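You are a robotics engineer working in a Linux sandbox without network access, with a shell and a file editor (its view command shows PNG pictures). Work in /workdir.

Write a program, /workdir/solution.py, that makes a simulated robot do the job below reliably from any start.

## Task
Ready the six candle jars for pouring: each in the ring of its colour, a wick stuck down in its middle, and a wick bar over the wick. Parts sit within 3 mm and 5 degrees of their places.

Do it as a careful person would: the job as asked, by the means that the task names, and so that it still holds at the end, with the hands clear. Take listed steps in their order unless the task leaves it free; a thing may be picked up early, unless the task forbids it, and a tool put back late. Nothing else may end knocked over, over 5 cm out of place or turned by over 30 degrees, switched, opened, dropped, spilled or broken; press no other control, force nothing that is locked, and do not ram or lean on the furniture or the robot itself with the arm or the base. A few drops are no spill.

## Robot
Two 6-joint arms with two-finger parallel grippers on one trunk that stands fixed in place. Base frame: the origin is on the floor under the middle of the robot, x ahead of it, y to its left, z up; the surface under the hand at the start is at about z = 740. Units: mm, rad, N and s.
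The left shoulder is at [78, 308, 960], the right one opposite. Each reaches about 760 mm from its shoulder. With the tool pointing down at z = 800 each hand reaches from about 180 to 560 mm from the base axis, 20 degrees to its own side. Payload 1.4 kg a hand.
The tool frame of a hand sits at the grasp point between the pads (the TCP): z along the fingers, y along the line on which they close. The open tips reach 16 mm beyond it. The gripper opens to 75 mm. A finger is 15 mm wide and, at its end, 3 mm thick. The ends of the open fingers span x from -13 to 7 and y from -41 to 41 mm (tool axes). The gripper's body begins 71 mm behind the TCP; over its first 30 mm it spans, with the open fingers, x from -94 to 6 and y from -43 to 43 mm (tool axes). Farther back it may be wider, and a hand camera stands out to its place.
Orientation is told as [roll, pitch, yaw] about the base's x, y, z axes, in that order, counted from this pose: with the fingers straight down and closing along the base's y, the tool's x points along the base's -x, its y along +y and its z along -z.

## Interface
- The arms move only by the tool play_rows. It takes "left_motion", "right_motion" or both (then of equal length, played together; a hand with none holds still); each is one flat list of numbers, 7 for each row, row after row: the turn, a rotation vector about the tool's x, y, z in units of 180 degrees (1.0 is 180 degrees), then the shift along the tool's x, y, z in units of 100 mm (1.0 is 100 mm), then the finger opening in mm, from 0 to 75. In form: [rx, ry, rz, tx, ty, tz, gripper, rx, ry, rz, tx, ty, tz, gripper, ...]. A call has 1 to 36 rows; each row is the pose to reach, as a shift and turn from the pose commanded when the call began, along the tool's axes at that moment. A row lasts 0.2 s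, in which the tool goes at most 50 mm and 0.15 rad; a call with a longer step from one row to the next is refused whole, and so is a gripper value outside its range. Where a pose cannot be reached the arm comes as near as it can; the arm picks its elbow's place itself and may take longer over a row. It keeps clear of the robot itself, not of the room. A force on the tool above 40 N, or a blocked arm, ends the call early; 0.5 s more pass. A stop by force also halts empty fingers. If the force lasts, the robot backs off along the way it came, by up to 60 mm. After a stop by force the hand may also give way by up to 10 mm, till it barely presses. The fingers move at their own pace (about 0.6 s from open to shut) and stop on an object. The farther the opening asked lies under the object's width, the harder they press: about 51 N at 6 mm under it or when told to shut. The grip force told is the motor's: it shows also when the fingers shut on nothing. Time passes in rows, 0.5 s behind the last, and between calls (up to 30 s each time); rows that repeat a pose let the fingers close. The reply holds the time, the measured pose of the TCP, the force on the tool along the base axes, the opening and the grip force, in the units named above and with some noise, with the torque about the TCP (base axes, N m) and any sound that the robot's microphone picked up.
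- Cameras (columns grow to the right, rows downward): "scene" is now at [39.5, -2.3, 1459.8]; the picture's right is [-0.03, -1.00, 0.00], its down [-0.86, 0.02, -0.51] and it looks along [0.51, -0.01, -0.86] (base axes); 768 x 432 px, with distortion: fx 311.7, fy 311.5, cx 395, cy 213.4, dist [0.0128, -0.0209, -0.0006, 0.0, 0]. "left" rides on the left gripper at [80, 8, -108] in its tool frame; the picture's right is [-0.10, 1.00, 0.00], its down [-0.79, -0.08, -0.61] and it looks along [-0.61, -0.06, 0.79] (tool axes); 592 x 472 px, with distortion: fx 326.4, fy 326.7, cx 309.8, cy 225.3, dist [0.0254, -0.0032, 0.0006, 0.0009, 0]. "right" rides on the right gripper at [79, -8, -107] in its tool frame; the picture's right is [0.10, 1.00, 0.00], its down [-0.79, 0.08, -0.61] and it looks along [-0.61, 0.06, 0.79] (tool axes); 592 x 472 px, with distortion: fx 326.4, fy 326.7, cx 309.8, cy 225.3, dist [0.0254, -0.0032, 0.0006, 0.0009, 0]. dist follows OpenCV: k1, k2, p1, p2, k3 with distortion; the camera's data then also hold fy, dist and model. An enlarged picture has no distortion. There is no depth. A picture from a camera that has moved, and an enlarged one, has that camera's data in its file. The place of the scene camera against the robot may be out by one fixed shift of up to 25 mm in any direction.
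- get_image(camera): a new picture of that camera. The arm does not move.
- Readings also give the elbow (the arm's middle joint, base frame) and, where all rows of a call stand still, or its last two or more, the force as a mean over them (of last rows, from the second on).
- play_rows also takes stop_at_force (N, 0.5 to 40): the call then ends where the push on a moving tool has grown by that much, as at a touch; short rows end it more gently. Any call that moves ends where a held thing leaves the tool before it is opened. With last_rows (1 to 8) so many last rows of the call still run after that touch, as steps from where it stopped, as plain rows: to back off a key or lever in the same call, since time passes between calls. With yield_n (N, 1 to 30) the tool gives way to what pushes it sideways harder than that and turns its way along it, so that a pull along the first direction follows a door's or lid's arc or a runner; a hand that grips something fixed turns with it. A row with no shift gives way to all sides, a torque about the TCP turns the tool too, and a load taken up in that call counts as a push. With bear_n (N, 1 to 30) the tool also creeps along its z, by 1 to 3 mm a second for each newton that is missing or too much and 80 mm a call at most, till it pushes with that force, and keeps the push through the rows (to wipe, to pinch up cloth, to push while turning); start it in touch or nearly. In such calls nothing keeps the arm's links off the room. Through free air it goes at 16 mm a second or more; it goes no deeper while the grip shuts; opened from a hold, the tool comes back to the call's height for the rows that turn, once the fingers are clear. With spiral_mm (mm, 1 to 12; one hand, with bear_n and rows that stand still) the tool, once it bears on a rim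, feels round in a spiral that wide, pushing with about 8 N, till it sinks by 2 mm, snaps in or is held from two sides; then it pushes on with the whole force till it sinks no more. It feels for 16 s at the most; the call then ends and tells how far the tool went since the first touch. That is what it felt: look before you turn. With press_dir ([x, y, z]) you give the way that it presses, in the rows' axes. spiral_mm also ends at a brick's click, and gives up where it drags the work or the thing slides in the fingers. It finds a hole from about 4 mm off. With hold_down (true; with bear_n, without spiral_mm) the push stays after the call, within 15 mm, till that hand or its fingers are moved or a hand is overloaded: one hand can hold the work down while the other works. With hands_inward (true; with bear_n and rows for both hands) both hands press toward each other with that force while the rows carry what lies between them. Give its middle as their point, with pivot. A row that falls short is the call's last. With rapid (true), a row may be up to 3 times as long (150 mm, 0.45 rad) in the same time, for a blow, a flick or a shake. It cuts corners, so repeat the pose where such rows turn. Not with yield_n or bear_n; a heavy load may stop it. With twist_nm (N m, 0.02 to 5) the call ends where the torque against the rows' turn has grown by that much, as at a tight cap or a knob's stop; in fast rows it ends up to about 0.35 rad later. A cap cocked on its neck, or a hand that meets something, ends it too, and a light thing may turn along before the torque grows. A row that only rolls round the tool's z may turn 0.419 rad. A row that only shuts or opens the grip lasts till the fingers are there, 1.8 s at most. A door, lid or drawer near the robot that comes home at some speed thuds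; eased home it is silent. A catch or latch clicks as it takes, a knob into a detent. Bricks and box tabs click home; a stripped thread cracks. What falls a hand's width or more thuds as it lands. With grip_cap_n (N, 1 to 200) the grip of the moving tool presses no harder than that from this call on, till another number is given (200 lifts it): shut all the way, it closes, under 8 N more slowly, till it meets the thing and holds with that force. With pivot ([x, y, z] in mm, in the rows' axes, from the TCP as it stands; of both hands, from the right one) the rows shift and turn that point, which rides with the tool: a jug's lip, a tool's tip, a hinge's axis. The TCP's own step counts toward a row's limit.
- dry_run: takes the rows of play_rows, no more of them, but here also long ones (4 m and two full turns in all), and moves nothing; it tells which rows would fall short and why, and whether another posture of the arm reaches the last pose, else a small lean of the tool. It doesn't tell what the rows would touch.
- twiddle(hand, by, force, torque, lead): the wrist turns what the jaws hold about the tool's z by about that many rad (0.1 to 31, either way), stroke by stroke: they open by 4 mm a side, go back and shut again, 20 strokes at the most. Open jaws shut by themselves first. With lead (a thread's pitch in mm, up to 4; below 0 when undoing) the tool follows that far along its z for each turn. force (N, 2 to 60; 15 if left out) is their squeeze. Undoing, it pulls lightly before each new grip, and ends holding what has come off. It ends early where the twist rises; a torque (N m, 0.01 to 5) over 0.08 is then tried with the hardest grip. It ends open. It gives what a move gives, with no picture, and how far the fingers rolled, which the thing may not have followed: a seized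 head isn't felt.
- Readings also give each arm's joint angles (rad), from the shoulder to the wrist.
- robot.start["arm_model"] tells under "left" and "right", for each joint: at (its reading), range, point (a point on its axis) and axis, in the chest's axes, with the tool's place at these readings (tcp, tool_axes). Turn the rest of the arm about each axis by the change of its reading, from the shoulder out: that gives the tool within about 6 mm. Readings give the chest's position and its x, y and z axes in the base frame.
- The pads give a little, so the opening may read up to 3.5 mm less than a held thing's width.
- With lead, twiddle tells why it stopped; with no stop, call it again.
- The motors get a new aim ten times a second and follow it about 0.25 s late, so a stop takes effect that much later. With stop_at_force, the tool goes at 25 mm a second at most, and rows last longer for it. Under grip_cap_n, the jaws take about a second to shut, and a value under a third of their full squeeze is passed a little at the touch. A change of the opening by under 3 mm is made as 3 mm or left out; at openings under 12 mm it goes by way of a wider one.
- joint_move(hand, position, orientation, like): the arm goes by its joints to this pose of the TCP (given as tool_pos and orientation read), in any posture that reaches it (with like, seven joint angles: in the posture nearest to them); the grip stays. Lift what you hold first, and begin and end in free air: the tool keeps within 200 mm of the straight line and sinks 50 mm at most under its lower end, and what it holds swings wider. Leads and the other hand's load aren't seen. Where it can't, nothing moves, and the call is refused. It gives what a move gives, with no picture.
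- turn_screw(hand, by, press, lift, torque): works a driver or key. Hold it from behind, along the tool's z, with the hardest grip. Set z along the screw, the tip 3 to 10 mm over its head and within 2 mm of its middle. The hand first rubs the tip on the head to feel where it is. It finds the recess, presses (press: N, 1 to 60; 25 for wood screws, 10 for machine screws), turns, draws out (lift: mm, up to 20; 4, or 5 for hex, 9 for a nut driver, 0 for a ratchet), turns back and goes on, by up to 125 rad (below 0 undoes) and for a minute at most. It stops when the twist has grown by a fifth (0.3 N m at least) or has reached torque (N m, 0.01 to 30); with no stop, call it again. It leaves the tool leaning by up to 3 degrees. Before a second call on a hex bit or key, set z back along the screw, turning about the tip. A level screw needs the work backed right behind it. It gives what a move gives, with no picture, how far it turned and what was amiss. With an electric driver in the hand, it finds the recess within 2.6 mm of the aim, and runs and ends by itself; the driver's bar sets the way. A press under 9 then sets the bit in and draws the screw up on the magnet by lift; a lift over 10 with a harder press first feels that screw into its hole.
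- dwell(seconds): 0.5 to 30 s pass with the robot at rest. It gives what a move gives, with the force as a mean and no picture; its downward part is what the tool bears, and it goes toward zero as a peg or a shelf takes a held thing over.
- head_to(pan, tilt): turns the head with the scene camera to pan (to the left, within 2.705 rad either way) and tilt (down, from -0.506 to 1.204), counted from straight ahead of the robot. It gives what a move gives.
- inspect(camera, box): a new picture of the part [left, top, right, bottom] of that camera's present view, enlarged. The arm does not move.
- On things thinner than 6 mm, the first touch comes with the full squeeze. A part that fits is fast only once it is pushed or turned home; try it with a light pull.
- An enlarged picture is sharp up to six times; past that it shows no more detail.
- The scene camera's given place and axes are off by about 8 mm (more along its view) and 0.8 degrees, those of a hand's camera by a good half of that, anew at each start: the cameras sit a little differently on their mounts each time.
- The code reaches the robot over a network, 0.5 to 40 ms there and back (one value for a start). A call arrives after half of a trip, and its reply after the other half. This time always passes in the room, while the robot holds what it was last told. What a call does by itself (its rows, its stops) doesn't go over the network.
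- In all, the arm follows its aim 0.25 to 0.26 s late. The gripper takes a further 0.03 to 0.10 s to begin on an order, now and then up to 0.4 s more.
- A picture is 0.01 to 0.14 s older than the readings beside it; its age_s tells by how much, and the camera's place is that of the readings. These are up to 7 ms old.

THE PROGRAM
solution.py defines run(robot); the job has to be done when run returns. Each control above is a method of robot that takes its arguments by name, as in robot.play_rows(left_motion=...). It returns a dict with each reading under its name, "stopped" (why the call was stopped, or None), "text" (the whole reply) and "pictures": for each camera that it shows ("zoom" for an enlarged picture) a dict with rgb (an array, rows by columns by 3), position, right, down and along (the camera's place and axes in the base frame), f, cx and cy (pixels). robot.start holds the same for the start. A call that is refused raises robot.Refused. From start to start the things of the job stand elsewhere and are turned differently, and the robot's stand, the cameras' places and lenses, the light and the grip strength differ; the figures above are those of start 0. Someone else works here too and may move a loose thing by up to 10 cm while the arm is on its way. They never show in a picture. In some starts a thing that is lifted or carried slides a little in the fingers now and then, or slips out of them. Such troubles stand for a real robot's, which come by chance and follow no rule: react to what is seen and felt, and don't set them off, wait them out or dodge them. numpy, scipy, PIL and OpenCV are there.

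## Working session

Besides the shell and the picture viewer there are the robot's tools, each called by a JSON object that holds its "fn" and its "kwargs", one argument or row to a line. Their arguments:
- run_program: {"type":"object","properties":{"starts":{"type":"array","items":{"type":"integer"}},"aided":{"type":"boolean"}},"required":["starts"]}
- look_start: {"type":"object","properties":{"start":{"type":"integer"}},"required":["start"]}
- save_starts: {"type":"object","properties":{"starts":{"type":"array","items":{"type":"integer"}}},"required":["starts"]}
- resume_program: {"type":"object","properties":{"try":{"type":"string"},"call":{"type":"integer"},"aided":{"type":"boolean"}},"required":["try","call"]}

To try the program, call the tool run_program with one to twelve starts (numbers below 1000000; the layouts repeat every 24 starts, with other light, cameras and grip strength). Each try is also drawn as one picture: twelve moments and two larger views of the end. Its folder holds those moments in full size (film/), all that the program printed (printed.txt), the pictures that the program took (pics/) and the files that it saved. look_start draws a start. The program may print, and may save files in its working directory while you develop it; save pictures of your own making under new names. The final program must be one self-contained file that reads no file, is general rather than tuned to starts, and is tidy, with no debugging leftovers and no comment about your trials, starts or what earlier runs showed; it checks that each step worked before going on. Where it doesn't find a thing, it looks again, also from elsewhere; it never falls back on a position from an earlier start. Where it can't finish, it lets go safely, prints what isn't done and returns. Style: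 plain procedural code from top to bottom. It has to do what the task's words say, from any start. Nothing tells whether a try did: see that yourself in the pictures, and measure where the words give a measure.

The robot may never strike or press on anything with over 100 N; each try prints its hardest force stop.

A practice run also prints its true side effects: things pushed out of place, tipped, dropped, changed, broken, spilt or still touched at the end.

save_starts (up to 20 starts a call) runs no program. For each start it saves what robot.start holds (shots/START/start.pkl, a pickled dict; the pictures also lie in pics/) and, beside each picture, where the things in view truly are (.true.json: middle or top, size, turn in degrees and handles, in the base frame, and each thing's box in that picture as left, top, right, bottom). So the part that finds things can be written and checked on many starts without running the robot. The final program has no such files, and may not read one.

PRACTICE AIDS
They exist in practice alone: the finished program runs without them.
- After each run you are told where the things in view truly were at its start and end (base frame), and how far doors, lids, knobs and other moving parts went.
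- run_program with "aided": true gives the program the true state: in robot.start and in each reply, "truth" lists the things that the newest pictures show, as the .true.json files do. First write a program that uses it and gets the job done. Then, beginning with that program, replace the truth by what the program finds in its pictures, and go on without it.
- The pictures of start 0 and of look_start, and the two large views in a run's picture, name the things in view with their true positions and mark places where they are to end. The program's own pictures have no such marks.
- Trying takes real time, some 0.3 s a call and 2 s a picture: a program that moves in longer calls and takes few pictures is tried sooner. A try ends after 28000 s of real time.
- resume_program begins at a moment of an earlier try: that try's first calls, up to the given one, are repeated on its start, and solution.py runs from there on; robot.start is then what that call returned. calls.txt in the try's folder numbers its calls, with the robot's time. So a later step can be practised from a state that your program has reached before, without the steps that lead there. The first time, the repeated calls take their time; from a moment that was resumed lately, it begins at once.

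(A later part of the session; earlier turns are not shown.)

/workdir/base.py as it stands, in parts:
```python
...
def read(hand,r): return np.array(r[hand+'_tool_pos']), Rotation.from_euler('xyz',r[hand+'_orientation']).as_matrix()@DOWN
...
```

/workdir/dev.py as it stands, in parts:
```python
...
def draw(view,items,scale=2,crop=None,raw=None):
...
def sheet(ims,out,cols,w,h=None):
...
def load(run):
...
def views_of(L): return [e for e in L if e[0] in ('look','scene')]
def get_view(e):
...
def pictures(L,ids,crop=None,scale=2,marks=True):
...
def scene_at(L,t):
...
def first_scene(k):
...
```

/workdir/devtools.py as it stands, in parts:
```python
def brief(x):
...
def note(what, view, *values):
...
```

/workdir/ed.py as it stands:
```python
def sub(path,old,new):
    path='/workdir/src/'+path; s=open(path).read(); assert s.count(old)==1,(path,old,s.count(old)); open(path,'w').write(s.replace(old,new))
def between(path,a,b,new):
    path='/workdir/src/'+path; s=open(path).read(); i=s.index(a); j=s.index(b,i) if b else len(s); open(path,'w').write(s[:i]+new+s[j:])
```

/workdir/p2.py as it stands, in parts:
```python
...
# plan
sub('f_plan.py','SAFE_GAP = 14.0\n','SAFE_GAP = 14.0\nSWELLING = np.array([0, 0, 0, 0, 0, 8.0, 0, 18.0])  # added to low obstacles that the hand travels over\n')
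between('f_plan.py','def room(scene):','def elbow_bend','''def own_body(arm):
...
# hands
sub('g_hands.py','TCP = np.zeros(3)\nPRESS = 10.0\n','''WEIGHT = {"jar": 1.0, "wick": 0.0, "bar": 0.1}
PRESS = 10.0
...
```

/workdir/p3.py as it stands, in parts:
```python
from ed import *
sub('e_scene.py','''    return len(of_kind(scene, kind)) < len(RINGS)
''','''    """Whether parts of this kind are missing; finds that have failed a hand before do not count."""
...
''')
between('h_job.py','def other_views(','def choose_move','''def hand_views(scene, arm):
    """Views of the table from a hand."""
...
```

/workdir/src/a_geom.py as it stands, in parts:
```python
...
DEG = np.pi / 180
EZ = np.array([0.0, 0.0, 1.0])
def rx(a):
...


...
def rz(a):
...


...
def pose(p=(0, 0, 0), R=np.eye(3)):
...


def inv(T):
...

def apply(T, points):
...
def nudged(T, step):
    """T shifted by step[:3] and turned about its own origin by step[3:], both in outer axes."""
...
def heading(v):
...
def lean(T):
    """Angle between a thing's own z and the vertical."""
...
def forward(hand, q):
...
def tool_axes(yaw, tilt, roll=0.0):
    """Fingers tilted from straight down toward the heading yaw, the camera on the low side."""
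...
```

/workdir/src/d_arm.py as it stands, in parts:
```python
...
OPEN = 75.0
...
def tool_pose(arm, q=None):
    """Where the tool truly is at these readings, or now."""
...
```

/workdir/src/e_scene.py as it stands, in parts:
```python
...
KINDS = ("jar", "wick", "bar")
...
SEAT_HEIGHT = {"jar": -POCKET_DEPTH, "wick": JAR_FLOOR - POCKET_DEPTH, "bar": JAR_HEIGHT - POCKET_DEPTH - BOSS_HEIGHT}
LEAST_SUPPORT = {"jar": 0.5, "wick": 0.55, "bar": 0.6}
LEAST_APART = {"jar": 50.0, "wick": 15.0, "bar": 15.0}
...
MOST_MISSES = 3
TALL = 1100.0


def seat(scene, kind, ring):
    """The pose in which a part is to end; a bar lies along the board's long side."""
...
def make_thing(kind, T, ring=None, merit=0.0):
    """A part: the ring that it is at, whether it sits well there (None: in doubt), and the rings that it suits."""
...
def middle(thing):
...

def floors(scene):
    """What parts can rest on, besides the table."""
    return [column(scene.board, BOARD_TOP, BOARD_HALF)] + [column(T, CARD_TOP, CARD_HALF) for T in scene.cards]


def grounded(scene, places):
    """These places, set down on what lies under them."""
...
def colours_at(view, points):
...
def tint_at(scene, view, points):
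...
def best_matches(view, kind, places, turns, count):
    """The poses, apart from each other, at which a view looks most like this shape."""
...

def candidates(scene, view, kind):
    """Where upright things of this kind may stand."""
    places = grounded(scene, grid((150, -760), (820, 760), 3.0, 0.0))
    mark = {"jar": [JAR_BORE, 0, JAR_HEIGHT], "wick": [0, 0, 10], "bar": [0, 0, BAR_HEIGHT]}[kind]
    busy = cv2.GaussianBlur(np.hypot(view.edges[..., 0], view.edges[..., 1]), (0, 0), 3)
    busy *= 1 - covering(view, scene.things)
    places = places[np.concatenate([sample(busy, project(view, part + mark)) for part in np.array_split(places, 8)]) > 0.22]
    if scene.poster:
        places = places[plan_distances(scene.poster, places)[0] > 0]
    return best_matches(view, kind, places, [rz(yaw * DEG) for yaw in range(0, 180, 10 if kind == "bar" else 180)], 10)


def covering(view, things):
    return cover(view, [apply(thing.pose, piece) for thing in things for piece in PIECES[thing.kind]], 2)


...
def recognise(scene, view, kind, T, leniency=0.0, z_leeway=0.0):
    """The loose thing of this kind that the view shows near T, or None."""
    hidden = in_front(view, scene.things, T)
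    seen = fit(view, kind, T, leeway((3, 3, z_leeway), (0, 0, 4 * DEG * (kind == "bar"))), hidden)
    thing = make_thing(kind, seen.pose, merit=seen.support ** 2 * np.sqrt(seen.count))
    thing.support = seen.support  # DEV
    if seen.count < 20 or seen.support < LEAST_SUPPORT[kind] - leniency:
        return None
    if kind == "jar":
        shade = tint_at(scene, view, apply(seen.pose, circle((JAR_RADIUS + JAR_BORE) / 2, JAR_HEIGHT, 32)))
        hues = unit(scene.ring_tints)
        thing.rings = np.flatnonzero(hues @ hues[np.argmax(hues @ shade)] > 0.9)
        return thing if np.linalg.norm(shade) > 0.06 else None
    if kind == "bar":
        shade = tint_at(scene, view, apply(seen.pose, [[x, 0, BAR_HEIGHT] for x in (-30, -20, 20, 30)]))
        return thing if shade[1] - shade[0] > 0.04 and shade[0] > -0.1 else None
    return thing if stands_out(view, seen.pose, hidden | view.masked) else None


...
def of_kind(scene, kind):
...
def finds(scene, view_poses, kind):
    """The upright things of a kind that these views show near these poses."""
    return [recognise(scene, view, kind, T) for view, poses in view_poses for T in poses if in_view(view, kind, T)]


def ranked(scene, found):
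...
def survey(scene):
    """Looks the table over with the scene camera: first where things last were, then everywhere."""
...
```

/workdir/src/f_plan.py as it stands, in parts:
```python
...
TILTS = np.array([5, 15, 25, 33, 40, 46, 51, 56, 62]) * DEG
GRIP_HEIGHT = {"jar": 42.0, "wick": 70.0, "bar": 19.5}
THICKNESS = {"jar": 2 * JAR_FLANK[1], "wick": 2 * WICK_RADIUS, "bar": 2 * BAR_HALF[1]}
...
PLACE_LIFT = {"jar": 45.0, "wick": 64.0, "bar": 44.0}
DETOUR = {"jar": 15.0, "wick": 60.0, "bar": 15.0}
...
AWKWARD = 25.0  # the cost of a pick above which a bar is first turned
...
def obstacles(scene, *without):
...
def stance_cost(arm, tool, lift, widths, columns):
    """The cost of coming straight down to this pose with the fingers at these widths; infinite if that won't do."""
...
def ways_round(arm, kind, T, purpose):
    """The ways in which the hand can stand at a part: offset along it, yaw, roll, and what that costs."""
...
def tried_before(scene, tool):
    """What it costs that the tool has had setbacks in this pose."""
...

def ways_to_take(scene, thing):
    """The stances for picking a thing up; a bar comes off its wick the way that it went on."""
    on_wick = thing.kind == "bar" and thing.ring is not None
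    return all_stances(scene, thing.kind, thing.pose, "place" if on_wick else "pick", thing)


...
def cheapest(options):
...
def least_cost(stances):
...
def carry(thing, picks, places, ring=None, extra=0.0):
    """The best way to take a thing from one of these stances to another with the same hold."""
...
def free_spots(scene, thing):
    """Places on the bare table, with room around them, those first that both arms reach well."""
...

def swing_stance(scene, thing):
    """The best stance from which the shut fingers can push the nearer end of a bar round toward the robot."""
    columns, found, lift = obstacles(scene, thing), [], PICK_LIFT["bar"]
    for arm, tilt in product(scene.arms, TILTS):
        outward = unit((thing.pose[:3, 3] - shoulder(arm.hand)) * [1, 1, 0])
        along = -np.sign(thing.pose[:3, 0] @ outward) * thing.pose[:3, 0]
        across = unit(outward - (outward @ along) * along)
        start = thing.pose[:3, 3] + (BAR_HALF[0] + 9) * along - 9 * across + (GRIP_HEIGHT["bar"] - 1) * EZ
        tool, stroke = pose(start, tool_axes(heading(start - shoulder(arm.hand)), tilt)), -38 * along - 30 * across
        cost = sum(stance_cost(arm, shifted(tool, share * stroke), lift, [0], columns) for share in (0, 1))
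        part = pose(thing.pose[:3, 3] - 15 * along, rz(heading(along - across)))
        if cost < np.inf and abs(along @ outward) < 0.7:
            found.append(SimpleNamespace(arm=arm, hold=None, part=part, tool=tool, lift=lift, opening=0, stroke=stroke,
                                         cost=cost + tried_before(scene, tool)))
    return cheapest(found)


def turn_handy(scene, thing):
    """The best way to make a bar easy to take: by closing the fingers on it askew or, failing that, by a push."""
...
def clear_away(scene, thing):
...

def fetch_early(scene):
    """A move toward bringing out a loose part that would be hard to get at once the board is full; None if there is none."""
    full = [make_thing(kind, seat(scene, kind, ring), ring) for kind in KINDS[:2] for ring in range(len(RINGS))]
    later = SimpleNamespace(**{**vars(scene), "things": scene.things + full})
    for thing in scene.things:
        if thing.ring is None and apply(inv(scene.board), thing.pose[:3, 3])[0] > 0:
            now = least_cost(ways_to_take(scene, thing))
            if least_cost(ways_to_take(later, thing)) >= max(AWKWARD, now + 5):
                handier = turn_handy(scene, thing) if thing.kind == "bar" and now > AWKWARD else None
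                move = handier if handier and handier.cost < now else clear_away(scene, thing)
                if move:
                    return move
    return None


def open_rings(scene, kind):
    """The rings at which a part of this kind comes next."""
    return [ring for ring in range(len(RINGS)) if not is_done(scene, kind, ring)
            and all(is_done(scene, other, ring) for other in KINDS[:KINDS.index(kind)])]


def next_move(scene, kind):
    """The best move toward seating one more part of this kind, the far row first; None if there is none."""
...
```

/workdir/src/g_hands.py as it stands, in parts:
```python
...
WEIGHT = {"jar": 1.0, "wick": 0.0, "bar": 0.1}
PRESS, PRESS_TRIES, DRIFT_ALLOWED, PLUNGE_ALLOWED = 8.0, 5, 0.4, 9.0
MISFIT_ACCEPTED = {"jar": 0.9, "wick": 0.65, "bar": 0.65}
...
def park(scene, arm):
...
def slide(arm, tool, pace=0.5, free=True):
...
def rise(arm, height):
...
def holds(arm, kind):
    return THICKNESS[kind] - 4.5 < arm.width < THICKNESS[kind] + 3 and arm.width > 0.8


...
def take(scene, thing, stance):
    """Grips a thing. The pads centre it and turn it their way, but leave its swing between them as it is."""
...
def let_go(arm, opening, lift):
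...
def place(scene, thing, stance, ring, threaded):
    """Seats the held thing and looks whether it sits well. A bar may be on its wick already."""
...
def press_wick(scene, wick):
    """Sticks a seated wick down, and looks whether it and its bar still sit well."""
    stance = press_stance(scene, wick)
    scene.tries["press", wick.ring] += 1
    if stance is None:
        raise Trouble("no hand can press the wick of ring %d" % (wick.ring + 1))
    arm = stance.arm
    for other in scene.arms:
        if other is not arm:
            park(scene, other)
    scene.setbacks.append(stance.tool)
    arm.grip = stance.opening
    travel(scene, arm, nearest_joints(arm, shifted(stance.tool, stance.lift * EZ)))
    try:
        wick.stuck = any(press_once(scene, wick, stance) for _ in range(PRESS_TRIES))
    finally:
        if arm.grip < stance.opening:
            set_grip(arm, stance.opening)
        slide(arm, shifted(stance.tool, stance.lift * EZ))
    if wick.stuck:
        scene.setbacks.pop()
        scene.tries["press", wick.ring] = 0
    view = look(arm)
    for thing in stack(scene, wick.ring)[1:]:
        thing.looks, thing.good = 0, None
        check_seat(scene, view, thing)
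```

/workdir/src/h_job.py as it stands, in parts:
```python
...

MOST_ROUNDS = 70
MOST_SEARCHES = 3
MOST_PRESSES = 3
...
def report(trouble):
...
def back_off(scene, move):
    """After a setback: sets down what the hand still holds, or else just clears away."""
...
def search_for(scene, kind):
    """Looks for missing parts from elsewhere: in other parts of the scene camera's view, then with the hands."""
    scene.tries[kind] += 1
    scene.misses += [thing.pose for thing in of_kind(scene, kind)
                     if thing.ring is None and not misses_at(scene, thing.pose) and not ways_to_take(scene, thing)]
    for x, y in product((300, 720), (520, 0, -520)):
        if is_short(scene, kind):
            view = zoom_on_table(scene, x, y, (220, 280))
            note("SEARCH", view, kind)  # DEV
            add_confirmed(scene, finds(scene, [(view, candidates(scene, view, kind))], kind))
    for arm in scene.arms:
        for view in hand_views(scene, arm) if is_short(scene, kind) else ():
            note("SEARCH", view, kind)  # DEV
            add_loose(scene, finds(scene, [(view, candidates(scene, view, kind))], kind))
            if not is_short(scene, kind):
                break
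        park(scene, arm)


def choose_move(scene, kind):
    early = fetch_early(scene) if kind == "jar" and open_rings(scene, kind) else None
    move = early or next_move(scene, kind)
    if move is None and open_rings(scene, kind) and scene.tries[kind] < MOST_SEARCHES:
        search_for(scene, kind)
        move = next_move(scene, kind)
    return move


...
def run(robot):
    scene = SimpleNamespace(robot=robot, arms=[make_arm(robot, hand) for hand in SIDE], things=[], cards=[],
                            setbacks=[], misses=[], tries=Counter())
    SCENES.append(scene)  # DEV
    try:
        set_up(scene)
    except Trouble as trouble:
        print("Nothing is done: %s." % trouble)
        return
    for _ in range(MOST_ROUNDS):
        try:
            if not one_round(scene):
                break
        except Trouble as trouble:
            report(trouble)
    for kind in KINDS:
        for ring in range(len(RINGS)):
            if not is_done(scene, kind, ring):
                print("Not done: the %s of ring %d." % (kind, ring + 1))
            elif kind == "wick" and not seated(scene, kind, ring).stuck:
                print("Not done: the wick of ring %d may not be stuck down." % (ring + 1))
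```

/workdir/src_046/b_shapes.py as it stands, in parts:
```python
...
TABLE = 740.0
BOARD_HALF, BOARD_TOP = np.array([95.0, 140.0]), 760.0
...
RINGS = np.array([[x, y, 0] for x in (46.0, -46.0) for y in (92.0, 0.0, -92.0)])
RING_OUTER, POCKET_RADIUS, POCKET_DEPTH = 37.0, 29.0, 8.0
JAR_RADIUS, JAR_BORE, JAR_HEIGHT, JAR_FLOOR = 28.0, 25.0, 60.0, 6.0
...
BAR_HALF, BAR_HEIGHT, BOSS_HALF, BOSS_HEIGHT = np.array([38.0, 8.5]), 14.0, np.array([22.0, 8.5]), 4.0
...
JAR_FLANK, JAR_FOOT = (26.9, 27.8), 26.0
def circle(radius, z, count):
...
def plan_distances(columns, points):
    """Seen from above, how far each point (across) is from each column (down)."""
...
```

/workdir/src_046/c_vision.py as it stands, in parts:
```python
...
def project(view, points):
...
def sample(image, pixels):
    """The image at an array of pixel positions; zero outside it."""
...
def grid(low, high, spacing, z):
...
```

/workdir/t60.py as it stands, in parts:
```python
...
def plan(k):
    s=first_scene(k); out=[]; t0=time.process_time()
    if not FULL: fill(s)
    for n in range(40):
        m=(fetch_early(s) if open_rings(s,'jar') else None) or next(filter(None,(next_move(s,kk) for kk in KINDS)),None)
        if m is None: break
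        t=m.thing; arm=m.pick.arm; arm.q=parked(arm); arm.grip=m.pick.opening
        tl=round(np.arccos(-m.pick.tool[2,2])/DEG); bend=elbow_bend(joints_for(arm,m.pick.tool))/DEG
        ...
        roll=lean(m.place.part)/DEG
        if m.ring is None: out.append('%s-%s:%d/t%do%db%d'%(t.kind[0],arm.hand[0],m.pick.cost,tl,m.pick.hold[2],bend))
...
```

```bash
cd /workdir && cat > t67.py <<'E'
from dev import *
for run,ts in (('022_start9',(135.2,228.6)),('022_start20',(241.7,)),('048_start3',(300,)),('048_start4',(1050,))):
    L=load(run)
    for T in ts:
        print('==',run,T); now=0
        for e in L:
            if e[0]=='play':
                now=e[2]
                if T-4.5<now<T+4: print(' %.1f'%now,e[1],forward(e[1],e[4])[:3,3].round(),'tilt %.0f'%(np.arccos(-forward(e[1],e[4])[2,2])/DEG),'w%.1f'%e[6],e[5],(e[7] or '')[:150],[l for l in e[8]['text'].splitlines() if 'sound' in l or 'thud' in l])
            if e[0]=='look' and e[7] and T-20<now<T+120:
                x=[(t['name'][-3:],t['centre'],t['tilt'],t['yaw']) for t in e[7] if t['tilt']>20]
                if x: print('   look %.0f'%now,x)
        E=[e for e in L if e[0]=='end truth']
E
python3 t67.py | cut -c1-330; ls runs/022_start9 runs/022_start9/film | head -40
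```

```text
== 022_start9 135.2
 131.8 left [378. 496. 776.] tilt 21 w53.2 [-0.6 -1.   1.2]  []
 133.3 left [381. 497. 823.] tilt 22 w53.2 [-0.6 -1.  -3.6]  []
 135.2 left [381. 483. 880.] tilt 23 w0.0 [-1.9 -0.2  0.5] stopped in row 6 (left hand): the held thing left the tool; the commanded pose is now the measured one []
 137.0 left [381. 484. 880.] tilt 23 w14.1 [ 0.6 -0.5 -0.4]  []
 138.5 left [382. 484. 926.] tilt 24 w14.1 [ 3.2  1.8 -0.4]  []
   look 148 [('jar', [381.0, 573.0, 768.0], 89, 172.0)]
   look 160 [('jar', [381.0, 573.0, 768.0], 89, 172.0)]
   look 162 [('jar', [381.0, 573.0, 768.0], 89, 172.0)]
   look 170 [('jar', [381.0, 573.0, 768.0], 89, 172.0)]
   look 184 [('jar', [381.0, 573.0, 768.0], 89, 172.0)]
   look 195 [('jar', [381.0, 573.0, 768.0], 89, 172.0)]
   look 198 [('jar', [381.0, 573.0, 768.0], 89, 172.0)]
   look 205 [('jar', [381.0, 573.0, 768.0], 89, 172.0)]
   look 219 [('jar', [381.0, 573.0, 768.0], 89, 172.0)]
   look 244 [('jar', [381.0, 573.0, 768.0], 89, 172.0)]
== 022_start9 228.6
   look 219 [('jar', [381.0, 573.0, 768.0], 89, 172.0)]
 224.3 left [670. 490. 775.] tilt 43 w75.0 [-6.6 -1.8  1.9]  []
 225.9 left [670. 490. 774.] tilt 43 w54.6 [-4.5 -1.2  1.8]  []
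 228.6 left [672. 492. 824.] tilt 44 w0.0 [-2.1 -1.2  0.3] stopped in row 6 (left hand): the held thing left the tool; the commanded pose is now the measured one []
 230.4 left [672. 492. 824.] tilt 44 w14.1 [ 0.  -0.8 -0.7]  []
 232.0 left [672. 491. 864.] tilt 44 w14.1 [-0.7 -1.5 -2.6]  []
   look 244 [('jar', [381.0, 573.0, 768.0], 89, 172.0)]
   look 257 [('jar', [381.0, 573.0, 768.0], 89, 172.0)]
   look 259 [('jar', [381.0, 573.0, 768.0], 89, 172.0)]
   look 267 [('jar', [381.0, 573.0, 768.0], 89, 172.0)]
   look 280 [('jar', [381.0, 573.0, 768.0], 89, 172.0)]
   look 292 [('jar', [381.0, 573.0, 768.0], 89, 172.0)]
   look 294 [('jar', [381.0, 573.0, 768.0], 89, 172.0)]
   look 302 [('jar', [381.0, 573.0, 768.0], 89, 172.0)]
   look 318 [('jar', [381.0, 573.0, 768.0], 89, 172.0)]
   look 322 [('jar', [381.0, 573.0, 768.0], 89, 172.0)]
   look 326 [('jar', [381.0, 573.0, 768.0], 89, 172.0)]
   look 330 [('jar', [381.0, 573.0, 768.0], 89, 172.0)]
   look 339 [('jar', [381.0, 573.0, 768.0], 89, 172.0)]
   look 343 [('jar', [381.0, 573.0, 768.0], 89, 172.0)]
   look 347 [('jar', [381.0, 573.0, 768.0], 89, 172.0)]
== 022_start20 241.7
 238.4 left [569. 232. 776.] tilt 30 w53.6 [-2.1  0.4  1.1]  []
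 240.1 left [568. 232. 822.] tilt 30 w53.6 [-5.4  0.3 -3. ]  []
 241.7 left [553. 223. 889.] tilt 31 w0.0 [ 0.5  0.3 -2. ] stopped in row 5 (left hand): the held thing left the tool; the commanded pose is now the measured one []
 243.6 left [553. 223. 889.] tilt 31 w14.1 [0.5 0.4 1. ]  []
 245.1 left [555. 223. 933.] tilt 31 w14.1 [-2.7  0.2 -2.9]  []
   look 256 [('jar', [622.0, 266.0, 768.0], 89, 112.0)]
   look 270 [('jar', [622.0, 266.0, 768.0], 89, 112.0)]
   look 273 [('jar', [622.0, 266.0, 768.0], 89, 112.0)]
   look 280 [('jar', [622.0, 266.0, 768.0], 89, 112.0)]
   look 296 [('jar', [622.0, 266.0, 768.0], 89, 112.0)]
   look 301 [('jar', [622.0, 266.0, 768.0], 89, 112.0)]
   look 305 [('jar', [622.0, 266.0, 768.0], 89, 112.0)]
   look 314 [('jar', [622.0, 266.0, 768.0], 89, 112.0)]
   look 318 [('jar', [622.0, 266.0, 768.0], 89, 112.0)]
   look 323 [('jar', [622.0, 266.0, 768.0], 89, 112.0)]
   look 333 [('jar', [622.0, 266.0, 768.0], 89, 112.0)]
   look 351 [('jar', [622.0, 266.0, 768.0], 89, 112.0)]
   look 356 [('jar', [622.0, 266.0, 768.0], 89, 112.0)]
   look 360 [('jar', [622.0, 266.0, 768.0], 89, 112.0)]
== 048_start3 300
 296.4 left [566.  84. 790.] tilt 25 w74.5 [-8.4  4.1  1.2]  []
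 297.7 left [566.  84. 790.] tilt 25 w54.1 [-5.1  1.8  0. ]  []
 300.0 left [569.  82. 849.] tilt 25 w1.5 [ 1.8 -1.   0.9] stopped in row 7 (left hand): the held thing left the tool; the commanded pose is now the measured one []
== 048_start4 1050
 1046.3 left [616.  29. 799.] tilt 42 w75.0 [ 4.1 -1.1  1.6]  []
 1047.9 left [615.  28. 799.] tilt 42 w53.5 [-3.4  1.   1.5]  []
 1050.0 left [620.  25. 863.] tilt 43 w0.0 [-0.8 -0.1 -0.6] stopped in row 6 (left hand): the held thing left the tool; the commanded pose is now the measured one []
runs/022_start9:
calls.txt
film
film.png
log.pkl
notes.txt
pics
printed.txt
solution.py

runs/022_start9/film:
00_0s.png
01_31s.png
02_80s.png
03_120s.png
04_168s.png
05_272s.png
06_383s.png
07_590s.png
08_691s.png
09_807s.png
10_993s.png
11_1150s.png
```

```bash
cd /workdir && python3 - <<'E'
from dev import *
a=pictures(load('022_start9'),[52,54,87],marks=False,scale=1); b=pictures(load('022_start20'),[73,75,83],marks=False,scale=1)
sheet(a+b,'v/a.png',3,600,400)
E
```

```text
(no output)
```

View /workdir/v/a.png

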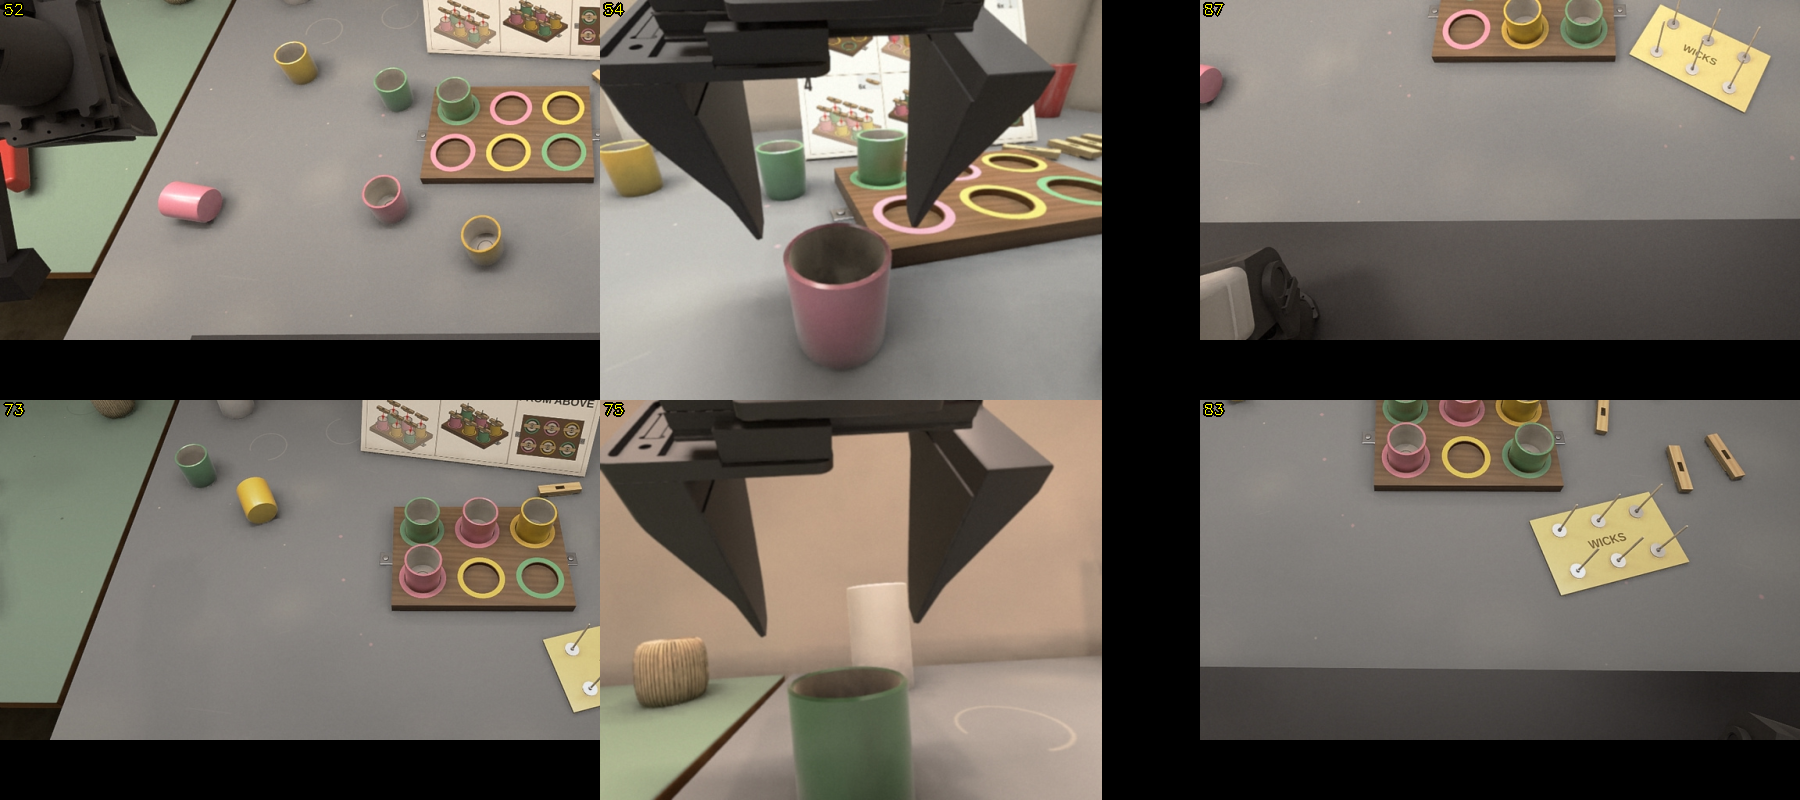

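```bash
cd /workdir && cp -r src src_048 && python3 - <<'E'
from ed import *
# --- perception
sub('e_scene.py','''TALL = 1100.0
''','''TALL = 1100.0
ON_SIDE = pose(JAR_FLANK[0] * EZ, rx(89.1 * DEG))  # a jar that lies, against the ground under its closed end
''')
sub('e_scene.py','''def floors(scene):''','''def is_lying(T):
    return lean(T) > 45 * DEG


def end_for_end(T):
    """The pose of a lying jar with its mouth at the other end."""
    return T @ inv(ON_SIDE) @ pose([0, -JAR_HEIGHT, 0], rz(np.pi)) @ ON_SIDE


def floors(scene):''')
between('e_scene.py','def candidates(','def covering(','''def busy_places(scene, view, mark):
    """The places on the table over which, at the offset mark, the view shows edges of something unknown."""
    places = grounded(scene, grid((150, -760), (820, 760), 3.0, 0.0))
    busy = cv2.GaussianBlur(np.hypot(view.edges[..., 0], view.edges[..., 1]), (0, 0), 3)
    busy *= 1 - covering(view, scene.things)
    places = places[np.concatenate([sample(busy, project(view, part + mark)) for part in np.array_split(places, 8)]) > 0.22]
    return places[plan_distances(scene.poster, places)[0] > 0] if scene.poster else places


def candidates(scene, view, kind):
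    """The poses in which things of this kind may be; once a jar has been lost from a hand, it may lie on its side."""
    mark = {"jar": [JAR_BORE, 0, JAR_HEIGHT], "wick": [0, 0, 10], "bar": [0, 0, BAR_HEIGHT]}[kind]
    turns = [rz(yaw * DEG) for yaw in range(0, 180, 10 if kind == "bar" else 180)]
    found = best_matches(view, kind, busy_places(scene, view, mark), turns, 10)
    if kind == "jar" and scene.tries["lost", kind]:
        turns = [rz(yaw * DEG) @ ON_SIDE[:3, :3] for yaw in range(0, 360, 10)]
        lying = best_matches(view, kind, busy_places(scene, view, 2 * ON_SIDE[:3, 3]) + ON_SIDE[:3, 3], turns, 3)
        found += lying + [end_for_end(T) for T in lying]
    return found


''')
sub('e_scene.py','''(0, 0, 4 * DEG * (kind == "bar"))), hidden)
    thing =''','''(0, 0, 4 * DEG * (kind == "bar" or is_lying(T)))), hidden)
    thing =''')
sub('e_scene.py','''        shade = tint_at(scene, view, apply(seen.pose, circle((JAR_RADIUS + JAR_BORE) / 2, JAR_HEIGHT, 32)))
''','''        rim, back = circle((JAR_RADIUS + JAR_BORE) / 2, JAR_HEIGHT, 32), [[0, JAR_FLANK[0], z] for z in range(10, 51, 5)]
        shade = tint_at(scene, view, apply(seen.pose, back if is_lying(T) else rim))
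''')
sub('e_scene.py','"""The upright things of a kind that these views show near these poses."""','"""The things of a kind that these views show near these poses."""')
E
cat > t68.py <<'E'
from dev import *
ims=[]
for run,t,ids in (('022_start9',141,(52,53,54,86,87,88,89,90,91,92,93)),('022_start20',248,(73,74,75,82,83,84,85,86,87,88,89,90))):
    L=load(run); s=scene_at(L,t); V=views_of(L); s.tries['lost','jar']=1
    s.overview=get_view(V[0]); s.overview.camera=V[ids[0]][2]@inv(get_view(V[ids[0]]).given)@s.overview.given
    table = apply(s.board, grid((-280, -400), (200, 400), 10.0, TABLE - BOARD_TOP)); s.grey=np.median(colours_at(s.overview, table), axis=0)
    close=get_view(V[1]); close.camera=s.overview.camera@inv(s.overview.given)@close.given; band = circle((RING_OUTER + POCKET_RADIUS) / 2, 0, 24)
    s.ring_tints = np.array([tint_at(s, close, apply(s.board, band + ring)) for ring in RINGS])
    for i in ids:
        v=get_view(V[i]); t0=time.process_time(); c=candidates(s,v,'jar'); F=ranked(s,finds(s,[(v,c)],'jar'))
        print(run,i,V[i][0],'%.1fs'%(time.process_time()-t0),[(brief(f.pose),'%.2f'%f.support,'%.1f'%f.merit,list(f.rings)) for f in F[:4]])
        if F: ims.append((draw(v,[('jar',F[0].pose)],2,40,raw=v.raw),str(i)))
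sheet(ims,'v/a.png',6,260,220)
E
python3 t68.py | sed 's/np.int64//g'
```

```text
022_start9 52 scene 3.6s [('[396.1 534.6 766.9]/169.9/89.1', '0.91', '8.1', [(1), (3)]), ('[335.4 108.5 740. ]/0.0/0.0', '0.79', '7.6', [(2), (4)]), ('[396.  534.6 766.9]/169.8/89.1', '0.88', '7.6', [(1), (3)]), ('[406.  590.  766.9]/-10.1/89.1', '0.51', '3.2', [(1), (3)])]
022_start9 53 scene 3.7s [('[335.3 108.4 740. ]/0.0/0.0', '0.81', '8.1', [(2), (4)]), ('[553.5   5.3 786.9]/2.6/89.1', '0.54', '2.6', [(2), (4)])]
022_start9 54 look 4.7s [('[403.3 262.9 740. ]/0.0/0.0', '0.75', '7.0', [(1), (3)]), ('[626.9 288.8 740. ]/0.0/0.0', '0.77', '6.3', [(0), (5)]), ('[554.8 182.6 760. ]/0.0/0.0', '0.54', '3.0', [(0), (5)])]
022_start9 86 scene 1.5s [('[396.  534.5 766.9]/169.9/89.1', '0.91', '8.1', [(1), (3)]), ('[395.9 534.5 766.9]/169.8/89.1', '0.90', '7.9', [(1), (3)]), ('[406.4 591.8 766.9]/-10.4/89.1', '0.53', '3.5', [(1), (3)])]
022_start9 87 scene 1.4s [('[463.9   4.7 786.9]/1.0/89.1', '0.56', '2.8', [(0), (5)])]
022_start9 88 scene 1.3s []
022_start9 89 scene 1.1s []
022_start9 90 scene 1.7s [('[583.   -9.8 760. ]/0.0/0.0', '0.85', '8.9', [(2), (4)]), ('[581.6  81.  760. ]/0.0/0.0', '0.83', '8.5', [(1), (3)]), ('[554.3 -10.3 786.9]/90.4/89.1', '0.53', '2.8', [(2), (4)]), ('[554.3 -10.7 786.9]/91.1/89.1', '0.51', '2.5', [(2), (4)])]
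022_start9 91 scene 1.0s []
022_start9 92 look 2.2s [('[582.1  92.  760. ]/0.0/0.0', '0.54', '3.6', [(1), (3)]), ('[735.8 217.7 766.9]/80.8/89.1', '0.51', '2.2', [(1), (3)]), ('[618.9 133.6 766.9]/38.4/89.1', '0.50', '1.7', [(0), (5)])]
022_start9 93 look 3.6s []
022_start20 73 scene 2.5s [('[ 531.7 -212.1  760. ]/0.0/0.0', '0.85', '8.8', [(2), (4)]), ('[570.4 239.9 766.9]/117.0/89.1', '0.93', '8.5', [(2), (4)]), ('[570.3 239.9 766.9]/117.0/89.1', '0.91', '8.2', [(2), (4)]), ('[622.6 266.1 766.9]/-64.1/89.1', '0.61', '4.5', [(2), (4)])]
022_start20 74 scene 2.4s []
022_start20 75 look 2.9s []
022_start20 82 scene 1.3s []
022_start20 83 scene 1.6s [('[ 442.  -211.9  760. ]/0.0/0.0', '0.81', '8.2', [(0), (5)]), ('[ 414.  -195.6  786.9]/60.0/89.1', '0.63', '3.9', [(2), (4)]), ('[ 474.  -230.7  786.9]/-119.6/89.1', '0.50', '3.1', [(2), (4)])]
022_start20 84 scene 1.8s [('[ 441.9 -211.9  760. ]/0.0/0.0', '0.79', '7.8', [(0), (5)]), ('[ 413.6 -196.   786.9]/60.6/89.1', '0.67', '4.5', [(2), (4)]), ('[ 413.1 -196.9  786.9]/61.8/89.1', '0.62', '3.8', [(2), (4)]), ('[ 473.8 -230.6  786.9]/-119.7/89.1', '0.53', '3.4', [(2), (4)])]
022_start20 85 scene 1.3s [('[570.3 239.8 766.9]/116.7/89.1', '0.86', '7.3', [(2), (4)]), ('[570.  240.1 766.9]/116.1/89.1', '0.82', '6.6', [(2), (4)]), ('[569.8 240.9 766.9]/114.5/89.1', '0.78', '6.0', [(2), (4)]), ('[622.6 265.9 766.9]/-63.9/89.1', '0.58', '4.1', [(2), (4)])]
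022_start20 86 scene 1.2s [('[ 531.4 -212.4  760. ]/0.0/0.0', '0.87', '9.2', [(2), (4)])]
022_start20 87 scene 1.2s [('[ 531.5 -212.3  760. ]/0.0/0.0', '0.86', '9.1', [(2), (4)])]
022_start20 88 look 3.8s [('[568.  239.4 766.9]/116.4/89.1', '0.80', '6.4', [(2), (4)]), ('[568.  239.4 766.9]/116.4/89.1', '0.80', '6.4', [(2), (4)]), ('[621.1 267.3 766.9]/-62.6/89.1', '0.51', '3.2', [(2), (4)]), ('[621.2 267.2 766.9]/-62.7/89.1', '0.51', '3.2', [(2), (4)])]
022_start20 89 look 5.6s [('[437.2 -19.8 760. ]/0.0/0.0', '0.58', '4.1', [(1), (3)]), ('[526.8 -24.  760. ]/0.0/0.0', '0.69', '3.9', [(2), (4)])]
022_start20 90 look 4.5s [('[ 529.  -114.9  760. ]/0.0/0.0', '0.62', '4.7', [(1), (3)]), ('[515.7 -91.5 786.9]/38.9/89.1', '0.51', '2.5', [(2), (4)])]
```

```bash
cd /workdir && python3 - <<'E'
from ed import *
sub('e_scene.py','''        rim, back = circle((JAR_RADIUS + JAR_BORE) / 2, JAR_HEIGHT, 32), [[0, JAR_FLANK[0], z] for z in range(10, 51, 5)]
        shade = tint_at(scene, view, apply(seen.pose, back if is_lying(T) else rim))
''','''        rim = apply(seen.pose, circle((JAR_RADIUS + JAR_BORE) / 2, JAR_HEIGHT, 32))
        back = apply(seen.pose, np.outer(range(10, 51, 5), EZ)) + JAR_FLANK[0] * EZ
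        shade = tint_at(scene, view, back if is_lying(T) else rim)
''')
sub('e_scene.py','seen.support < LEAST_SUPPORT[kind] - leniency:','seen.support < LEAST_SUPPORT["lying jar" if is_lying(T) else kind] - leniency:')
sub('e_scene.py','LEAST_SUPPORT = {"jar": 0.5, ','LEAST_SUPPORT = {"jar": 0.5, "lying jar": 0.7, ')
sub('e_scene.py','''once a jar has been lost from a hand, it may lie on its side."""''','''after a setback with a jar, one may lie on its side."""''')
sub('e_scene.py','scene.tries["lost", kind]','scene.tries["setback", kind]')
sub('h_job.py','''        scene.setbacks.append(stance.tool)
        back_off(''','''        scene.setbacks.append(stance.tool)
        scene.tries["setback", thing.kind] += 1
        back_off(''')
sub('f_plan.py','''GRIP_HEIGHT = {''','''RIGHTING_TILTS = np.array([-39, -34, 5, 25, 40, 51, 56]) * DEG  # some are a quarter turn apart
GRIP_HEIGHT = {''')
sub('f_plan.py','''def ways_to_take(scene, thing):
    """The stances for picking a thing up; a bar comes off its wick the way that it went on."""
''','''def righting_stances(scene, jar, T):
    """For each hold, the best stance for a jar at T that is being stood up. Lying, it can also be held end to end."""
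    columns, best, lift = obstacles(scene, jar), {}, PLACE_LIFT["jar"]
    x, y, z = np.eye(3)
    lays = [np.c_[side, np.cross(axis, side), axis] for side, axis in ((y, x), (y, -x), (x, y), (x, -y))]
    for arm, tilt in product(scene.arms, RIGHTING_TILTS):
        lying = [(heading(T[:3, 2]) - heading(lay[:, 2]), lay) for lay in lays[:4 if tilt > 45 * DEG else 2]]
        standing = [(way[1], rz(np.pi / 2)) for way in ways_round(arm, "jar", T, "place")]
        for yaw, lay in lying if is_lying(T) else standing:
            part, endwise = pose(T[:3, 3], rz(yaw) @ lay), abs(lay[1, 2])
            grasp = apply(part, (JAR_HEIGHT / 2 if endwise else GRIP_HEIGHT["jar"]) * z)
            tool = pose(grasp, tool_axes(yaw, tilt)) @ pose(14 * endwise * z)
            hold = (arm.hand, *np.round(part[:3, 2] @ tool[:3, :3], 2), endwise * tilt)
            cost = stance_cost(arm, tool, lift, (OPEN, THICKNESS["jar"]), columns) + tried_before(scene, tool) + 10 * endwise
            if cost < (best[hold].cost if hold in best else np.inf):
                best[hold] = SimpleNamespace(arm=arm, hold=hold, part=part, tool=tool, lift=lift, opening=OPEN, cost=cost)
    return best


def ways_to_take(scene, thing):
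    """The stances for picking a thing up; a bar comes off its wick the way that it went on."""
    if is_lying(thing.pose):
        return righting_stances(scene, thing, thing.pose)
''')
sub('f_plan.py','''def swing_stance(''','''def stand_up(scene, jar):
    """The best move toward standing a lying jar on a free spot; it may first have to be laid down another way round."""
    picks, spots = ways_to_take(scene, jar), free_spots(scene, jar)
    standing = [righting_stances(scene, jar, spot) for spot in spots]
    options = [carry(jar, picks, there) for there in standing]
    for spot, yaw in product(spots[:5], range(0, 360, 45)):
        laid = righting_stances(scene, jar, spot @ pose(R=rz(yaw * DEG)) @ pose([0, JAR_HEIGHT / 2, 0]) @ ON_SIDE)
        onward = cheapest(carry(jar, laid, there) for there in standing)
        options.append(onward and carry(jar, picks, laid, extra=onward.cost + DETOUR["jar"]))
    return cheapest(options)


def swing_stance(''')
between('f_plan.py','def fetch_early(','def open_rings(','''def fetch_early(scene, thing):
    """A move toward bringing out a loose part if it would be hard to get at once the board is full, else None."""
    if apply(inv(scene.board), thing.pose[:3, 3])[0] < 0:
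        return None
    full = [make_thing(kind, seat(scene, kind, ring), ring) for kind in KINDS[:2] for ring in range(len(RINGS))]
    later = SimpleNamespace(**{**vars(scene), "things": scene.things + full})
    now = least_cost(ways_to_take(scene, thing))
    if least_cost(ways_to_take(later, thing)) < max(AWKWARD, now + 5):
        return None
    handier = turn_handy(scene, thing) if thing.kind == "bar" and now > AWKWARD else None
    return handier if handier and handier.cost < now else clear_away(scene, thing)


def preparing_move(scene):
    """What comes before the next jar is seated: standing up a lying jar, or fetching a part from behind the board."""
    loose = sorted((thing for thing in scene.things if thing.ring is None), key=lambda thing: -lean(thing.pose))
    moves = ((stand_up if is_lying(thing.pose) else fetch_early)(scene, thing) for thing in loose)
    return next(filter(None, moves), None)


''')
sub('h_job.py','''    early = fetch_early(scene) if kind == "jar" and open_rings(scene, kind) else None
    move = early or next_move(scene, kind)
    if move is None and open_rings(scene, kind) and scene.tries[kind] < MOST_SEARCHES:
        search_for(scene, kind)
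        move = next_move(scene, kind)
    return move
''','''    """The next move toward seating the parts of this kind; where there is none, missing parts are searched for."""
    while open_rings(scene, kind):
        move = (preparing_move(scene) if kind == "jar" else None) or next_move(scene, kind)
        if move or scene.tries["search", kind] >= MOST_SEARCHES:
            return move
        search_for(scene, kind)
    return None
''')
sub('h_job.py','    scene.tries[kind] += 1\n','    scene.tries["search", kind] += 1\n')
sub('g_hands.py','''    return THICKNESS[kind] - 4.5 < arm.width < THICKNESS[kind] + 3 and arm.width > 0.8
''','''    return GRIP_RANGE[kind][0] < arm.width < GRIP_RANGE[kind][1]
''')
sub('g_hands.py','''PRESS, PRESS_TRIES''','''GRIP_RANGE = {"jar": (51.0, 61.0), "wick": (0.8, 6.0), "bar": (12.5, 20.0)}
PRESS, PRESS_TRIES''')
s=open('/workdir/t60.py').read()
s=s.replace("fetch_early(s)","preparing_move(s)")
open('/workdir/t60.py','w').write(s)
E
cat > t69.py <<'E'
from dev import *
from multiprocessing import Pool
def one(a):
    x,y=a; out=''
    s=first_scene(0); s.things=[t for t in s.things if t.kind!='jar']
    for r in (0,1,2):
        t=make_thing('jar',seat(s,'jar',r),r); t.good=True; s.things.append(t)
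    j=make_thing('jar',None); s.things.append(j)
    for yaw in range(0,360,45):
        j.pose=pose([x,y,740],rz((yaw+90)*DEG))@pose([0,30,0])@ON_SIDE
        t0=time.process_time(); m=stand_up(s,j); tl=lambda T: round(np.arccos(-T[2,2])/DEG*np.sign(-T[2,0]))
        out+=' %d:'%yaw+('none' if m is None else '%s%s%d/%d,%d'%(m.pick.arm.hand[0],('E' if m.pick.hold[-1] else 'L') if is_lying(m.place.part) else 'S',m.cost,tl(m.pick.tool),tl(m.place.tool)))
    return '%d,%d %.1fs %s'%(x,y,time.process_time()-t0,out)
print(first_scene(0).board[:3,3])
with Pool(2) as p:
    for l in p.imap(one,[(300,100),(280,350),(400,560),(450,300),(600,300),(600,550),(720,350),(750,500),(700,100),(370,0)]): print(l)
E
time python3 t69.py
```

```text
[ 520.51 -110.75  760.  ]
300,100 1.5s  0:lL15/5,5 45:lS1/-34,56 90:lS2/-34,56 135:lL15/5,5 180:lL15/5,5 225:rL15/5,5 270:lS0/-34,56 315:rS4/-34,56
280,350 1.4s  0:lS0/-34,56 45:none 90:lL17/25,25 135:lL17/-34,-34 180:lL16/-34,-34 225:lL16/5,5 270:lS1/-34,56 315:lS0/-34,56
400,560 1.4s  0:lL15/5,5 45:lL16/40,40 90:lL17/25,25 135:lL18/-34,-34 180:lS1/51,-39 225:lS0/51,-39 270:lS2/51,-39 315:lS1/-34,56
450,300 1.4s  0:lL15/5,5 45:lL15/5,5 90:lL16/5,5 135:lS5/51,-39 180:lS0/51,-39 225:lS2/51,-39 270:lS1/-34,56 315:lL15/5,5
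600,300 1.4s  0:lL15/25,25 45:lL17/25,25 90:lE36/51,51 135:lS5/51,-39 180:lS0/51,-39 225:lS2/51,-39 270:lE36/51,51 315:lL17/25,25
600,550 1.4s  0:lL16/40,40 45:lL16/40,40 90:lE37/51,51 135:lE37/51,51 180:lS1/51,-39 225:lS0/51,-39 270:lE36/51,51 315:lE36/51,51
720,350 1.4s  0:lL19/51,51 45:none 90:lE38/51,51 135:none 180:lS0/51,-39 225:lS9/56,-34 270:lE37/51,51 315:none
750,500 1.4s  0:none 45:none 90:none 135:none 180:none 225:none 270:none 315:none
700,100 1.4s  0:none 45:none 90:none 135:lS3/56,-34 180:lS1/51,-39 225:none 270:none 315:none
370,0 1.4s  0:lL15/5,5 45:rL16/25,25 90:lS2/51,-39 135:lS0/51,-39 180:lS2/51,-39 225:rS0/51,-39 270:rS2/51,-39 315:lL16/25,25
real	0m57.968s
user	1m54.155s
sys	0m0.069s
```

```bash
cd /workdir && python3 - <<'E'
from ed import *
between('f_plan.py','def righting_stances(','def ways_to_take(','''def ways_to_right(arm, T, tilt):
    """The yaws of the hand at a jar that is being stood up, each with the jar's axes against it and what that costs.

    A lying jar is taken across, even a little askew, or end to end by fingers that reach past its middle.
    """
    if not is_lying(T):
        return [(way[1], rz(np.pi / 2), 0) for way in ways_round(arm, "jar", T, "place")]
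    x, y, _ = np.eye(3)
    ways = [(y, end * x, askew, abs(askew) / 2) for end in (1, -1) for askew in (0, 20, -20)]
    ways += [(x, end * y, 0, 10) for end in (1, -1) if tilt > 45 * DEG]
    return [(heading(T[:3, 2]) - heading(axis) + askew * DEG, np.c_[side, np.cross(axis, side), axis], extra)
            for side, axis, askew, extra in ways]


def righting_stances(scene, jar, T):
    """For each hold, the best stance for a jar at T that is being stood up."""
    columns, best, lift = obstacles(scene, jar), {}, PLACE_LIFT["jar"]
    for arm, tilt in product(scene.arms, RIGHTING_TILTS):
        for yaw, axes, extra in ways_to_right(arm, T, tilt):
            endwise = abs(axes[1, 2])
            grasp = (JAR_HEIGHT / 2 if endwise else GRIP_HEIGHT["jar"]) * EZ
            part = pose(apply(T, grasp), rz(yaw) @ axes) @ pose(-grasp)
            tool = pose(apply(T, grasp), tool_axes(yaw, tilt)) @ pose(14 * endwise * EZ)
            hold = (arm.hand, *np.round(part[:3, 2] @ tool[:3, :3], 2), endwise * tilt)
            cost = extra + stance_cost(arm, tool, lift, (OPEN, THICKNESS["jar"]), columns) + tried_before(scene, tool)
            if cost < (best[hold].cost if hold in best else np.inf):
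                best[hold] = SimpleNamespace(arm=arm, hold=hold, part=part, tool=tool, lift=lift, opening=OPEN, cost=cost)
    return best


''')
sub('h_job.py','''    for _ in range(MOST_ROUNDS):
        try:
            if not one_round(scene):
                break
        except Trouble as trouble:
            report(trouble)
''','''    progress = [0] * PATIENCE
    while len(progress) - PATIENCE - max(np.argmax(progress) - PATIENCE, 0) < PATIENCE:
        try:
            if not one_round(scene):
                break
        except Trouble as trouble:
            report(trouble)
        progress.append(sum(bool(thing.good) for thing in scene.things))
''')
sub('h_job.py','''    progress = [0] * PATIENCE
    while len(progress) - PATIENCE - max(np.argmax(progress) - PATIENCE, 0) < PATIENCE:
''','''    progress = [0]
    while len(progress) - np.argmax(progress) <= PATIENCE:
''')
sub('h_job.py','MOST_ROUNDS = 70\n','PATIENCE = 14  # rounds that may pass without one more part sitting well\n')
E
cat devrun.py > exp24.py; cat >> exp24.py <<'E'
plain_round = one_round
def one_round(scene):
    if scene.tries["drops"] >= 2:
        return plain_round(scene)
    scene.tries["drops"] += 1
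    rng = np.random.default_rng(int(abs(scene.board[1, 3]) * 100) + scene.tries["drops"])
    for arm in scene.arms: park(scene, arm)
    survey(scene)
    jars = [t for t in of_kind(scene, "jar") if not is_lying(t.pose) and 300 < t.pose[0, 3] < 690 and t.pose[1, 3] > scene.board[1, 3] + 200]
    jars.sort(key=lambda t: -plan_distances(obstacles(scene, t), t.pose[None, :3, 3]).min())
    if not jars: return True
    jar = jars[0]; stance = cheapest(ways_to_take(scene, jar).values()); arm = stance.arm
    take(scene, jar, stance); rise(arm, 30)
    for _ in range(50):
        a = rng.uniform(0, 2 * np.pi)
        T = nudged(tool_pose(arm), np.r_[0, 0, 0, 58 * DEG * np.array([np.cos(a), np.sin(a), 0])])
        if stance_cost(arm, T, 40, (75.0,), obstacles(scene, jar)) < 30: break
    else: T = tool_pose(arm)
    slide(arm, T); let_go(arm, 75, 45.0)
    note("DROPPED", None, jar.pose, a / DEG)
    scene.tries["setback", "jar"] += 1
    return True
E
python3 t69.py; python3 build.py exp24.py; python3 lint.py | grep -v "unused local"
```

```text
[ 520.51 -110.75  760.  ]
300,100 2.5s  0:lS10/-34,56 45:lS1/-34,56 90:lS2/-34,56 135:lS11/51,-39 180:lL15/5,5 225:rS10/51,-39 270:lS0/-34,56 315:rS3/-34,56
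280,350 2.5s  0:lS0/-34,56 45:lL26/25,25 90:lL17/25,25 135:lL17/-34,-34 180:lL16/-34,-34 225:rS12/56,-34 270:lS1/-34,56 315:lS0/-34,56
400,560 2.5s  0:lL15/5,5 45:lL16/40,40 90:lL17/25,25 135:lL18/-34,-34 180:lS1/51,-39 225:lS0/51,-39 270:lS2/51,-39 315:lS1/-34,56
450,300 2.5s  0:lL15/5,5 45:lL15/5,5 90:lL16/5,5 135:lS5/51,-39 180:lS0/51,-39 225:lS2/51,-39 270:lS1/-34,56 315:lL15/5,5
600,300 2.5s  0:lL15/25,25 45:lL17/25,25 90:lL29/40,40 135:lS5/51,-39 180:lS0/51,-39 225:lS2/51,-39 270:lS13/-34,56 315:lL17/25,25
600,550 2.5s  0:lL16/40,40 45:lL16/40,40 90:lL28/51,51 135:lE37/51,51 180:lS1/51,-39 225:lS0/51,-39 270:lS12/51,-39 315:lL28/51,51
720,350 2.5s  0:lL19/51,51 45:lL32/56,56 90:lE38/51,51 135:none 180:lS0/51,-39 225:lS8/56,-34 270:lE37/51,51 315:lL34/56,56
750,500 2.5s  0:none 45:none 90:none 135:none 180:none 225:none 270:none 315:none
700,100 2.5s  0:lL42/56,56 45:none 90:none 135:lS3/56,-34 180:lS1/51,-39 225:none 270:none 315:none
370,0 2.5s  0:lL15/5,5 45:lS16/51,-39 90:lS2/51,-39 135:lS0/51,-39 180:lS2/51,-39 225:rS0/51,-39 270:rS2/51,-39 315:lL16/25,25
2143 lines
unused: []
long lines: [608, 734, 1190, 1873, 1880, 1949, 2036, 2037, 2083, 2088, 2130]
```

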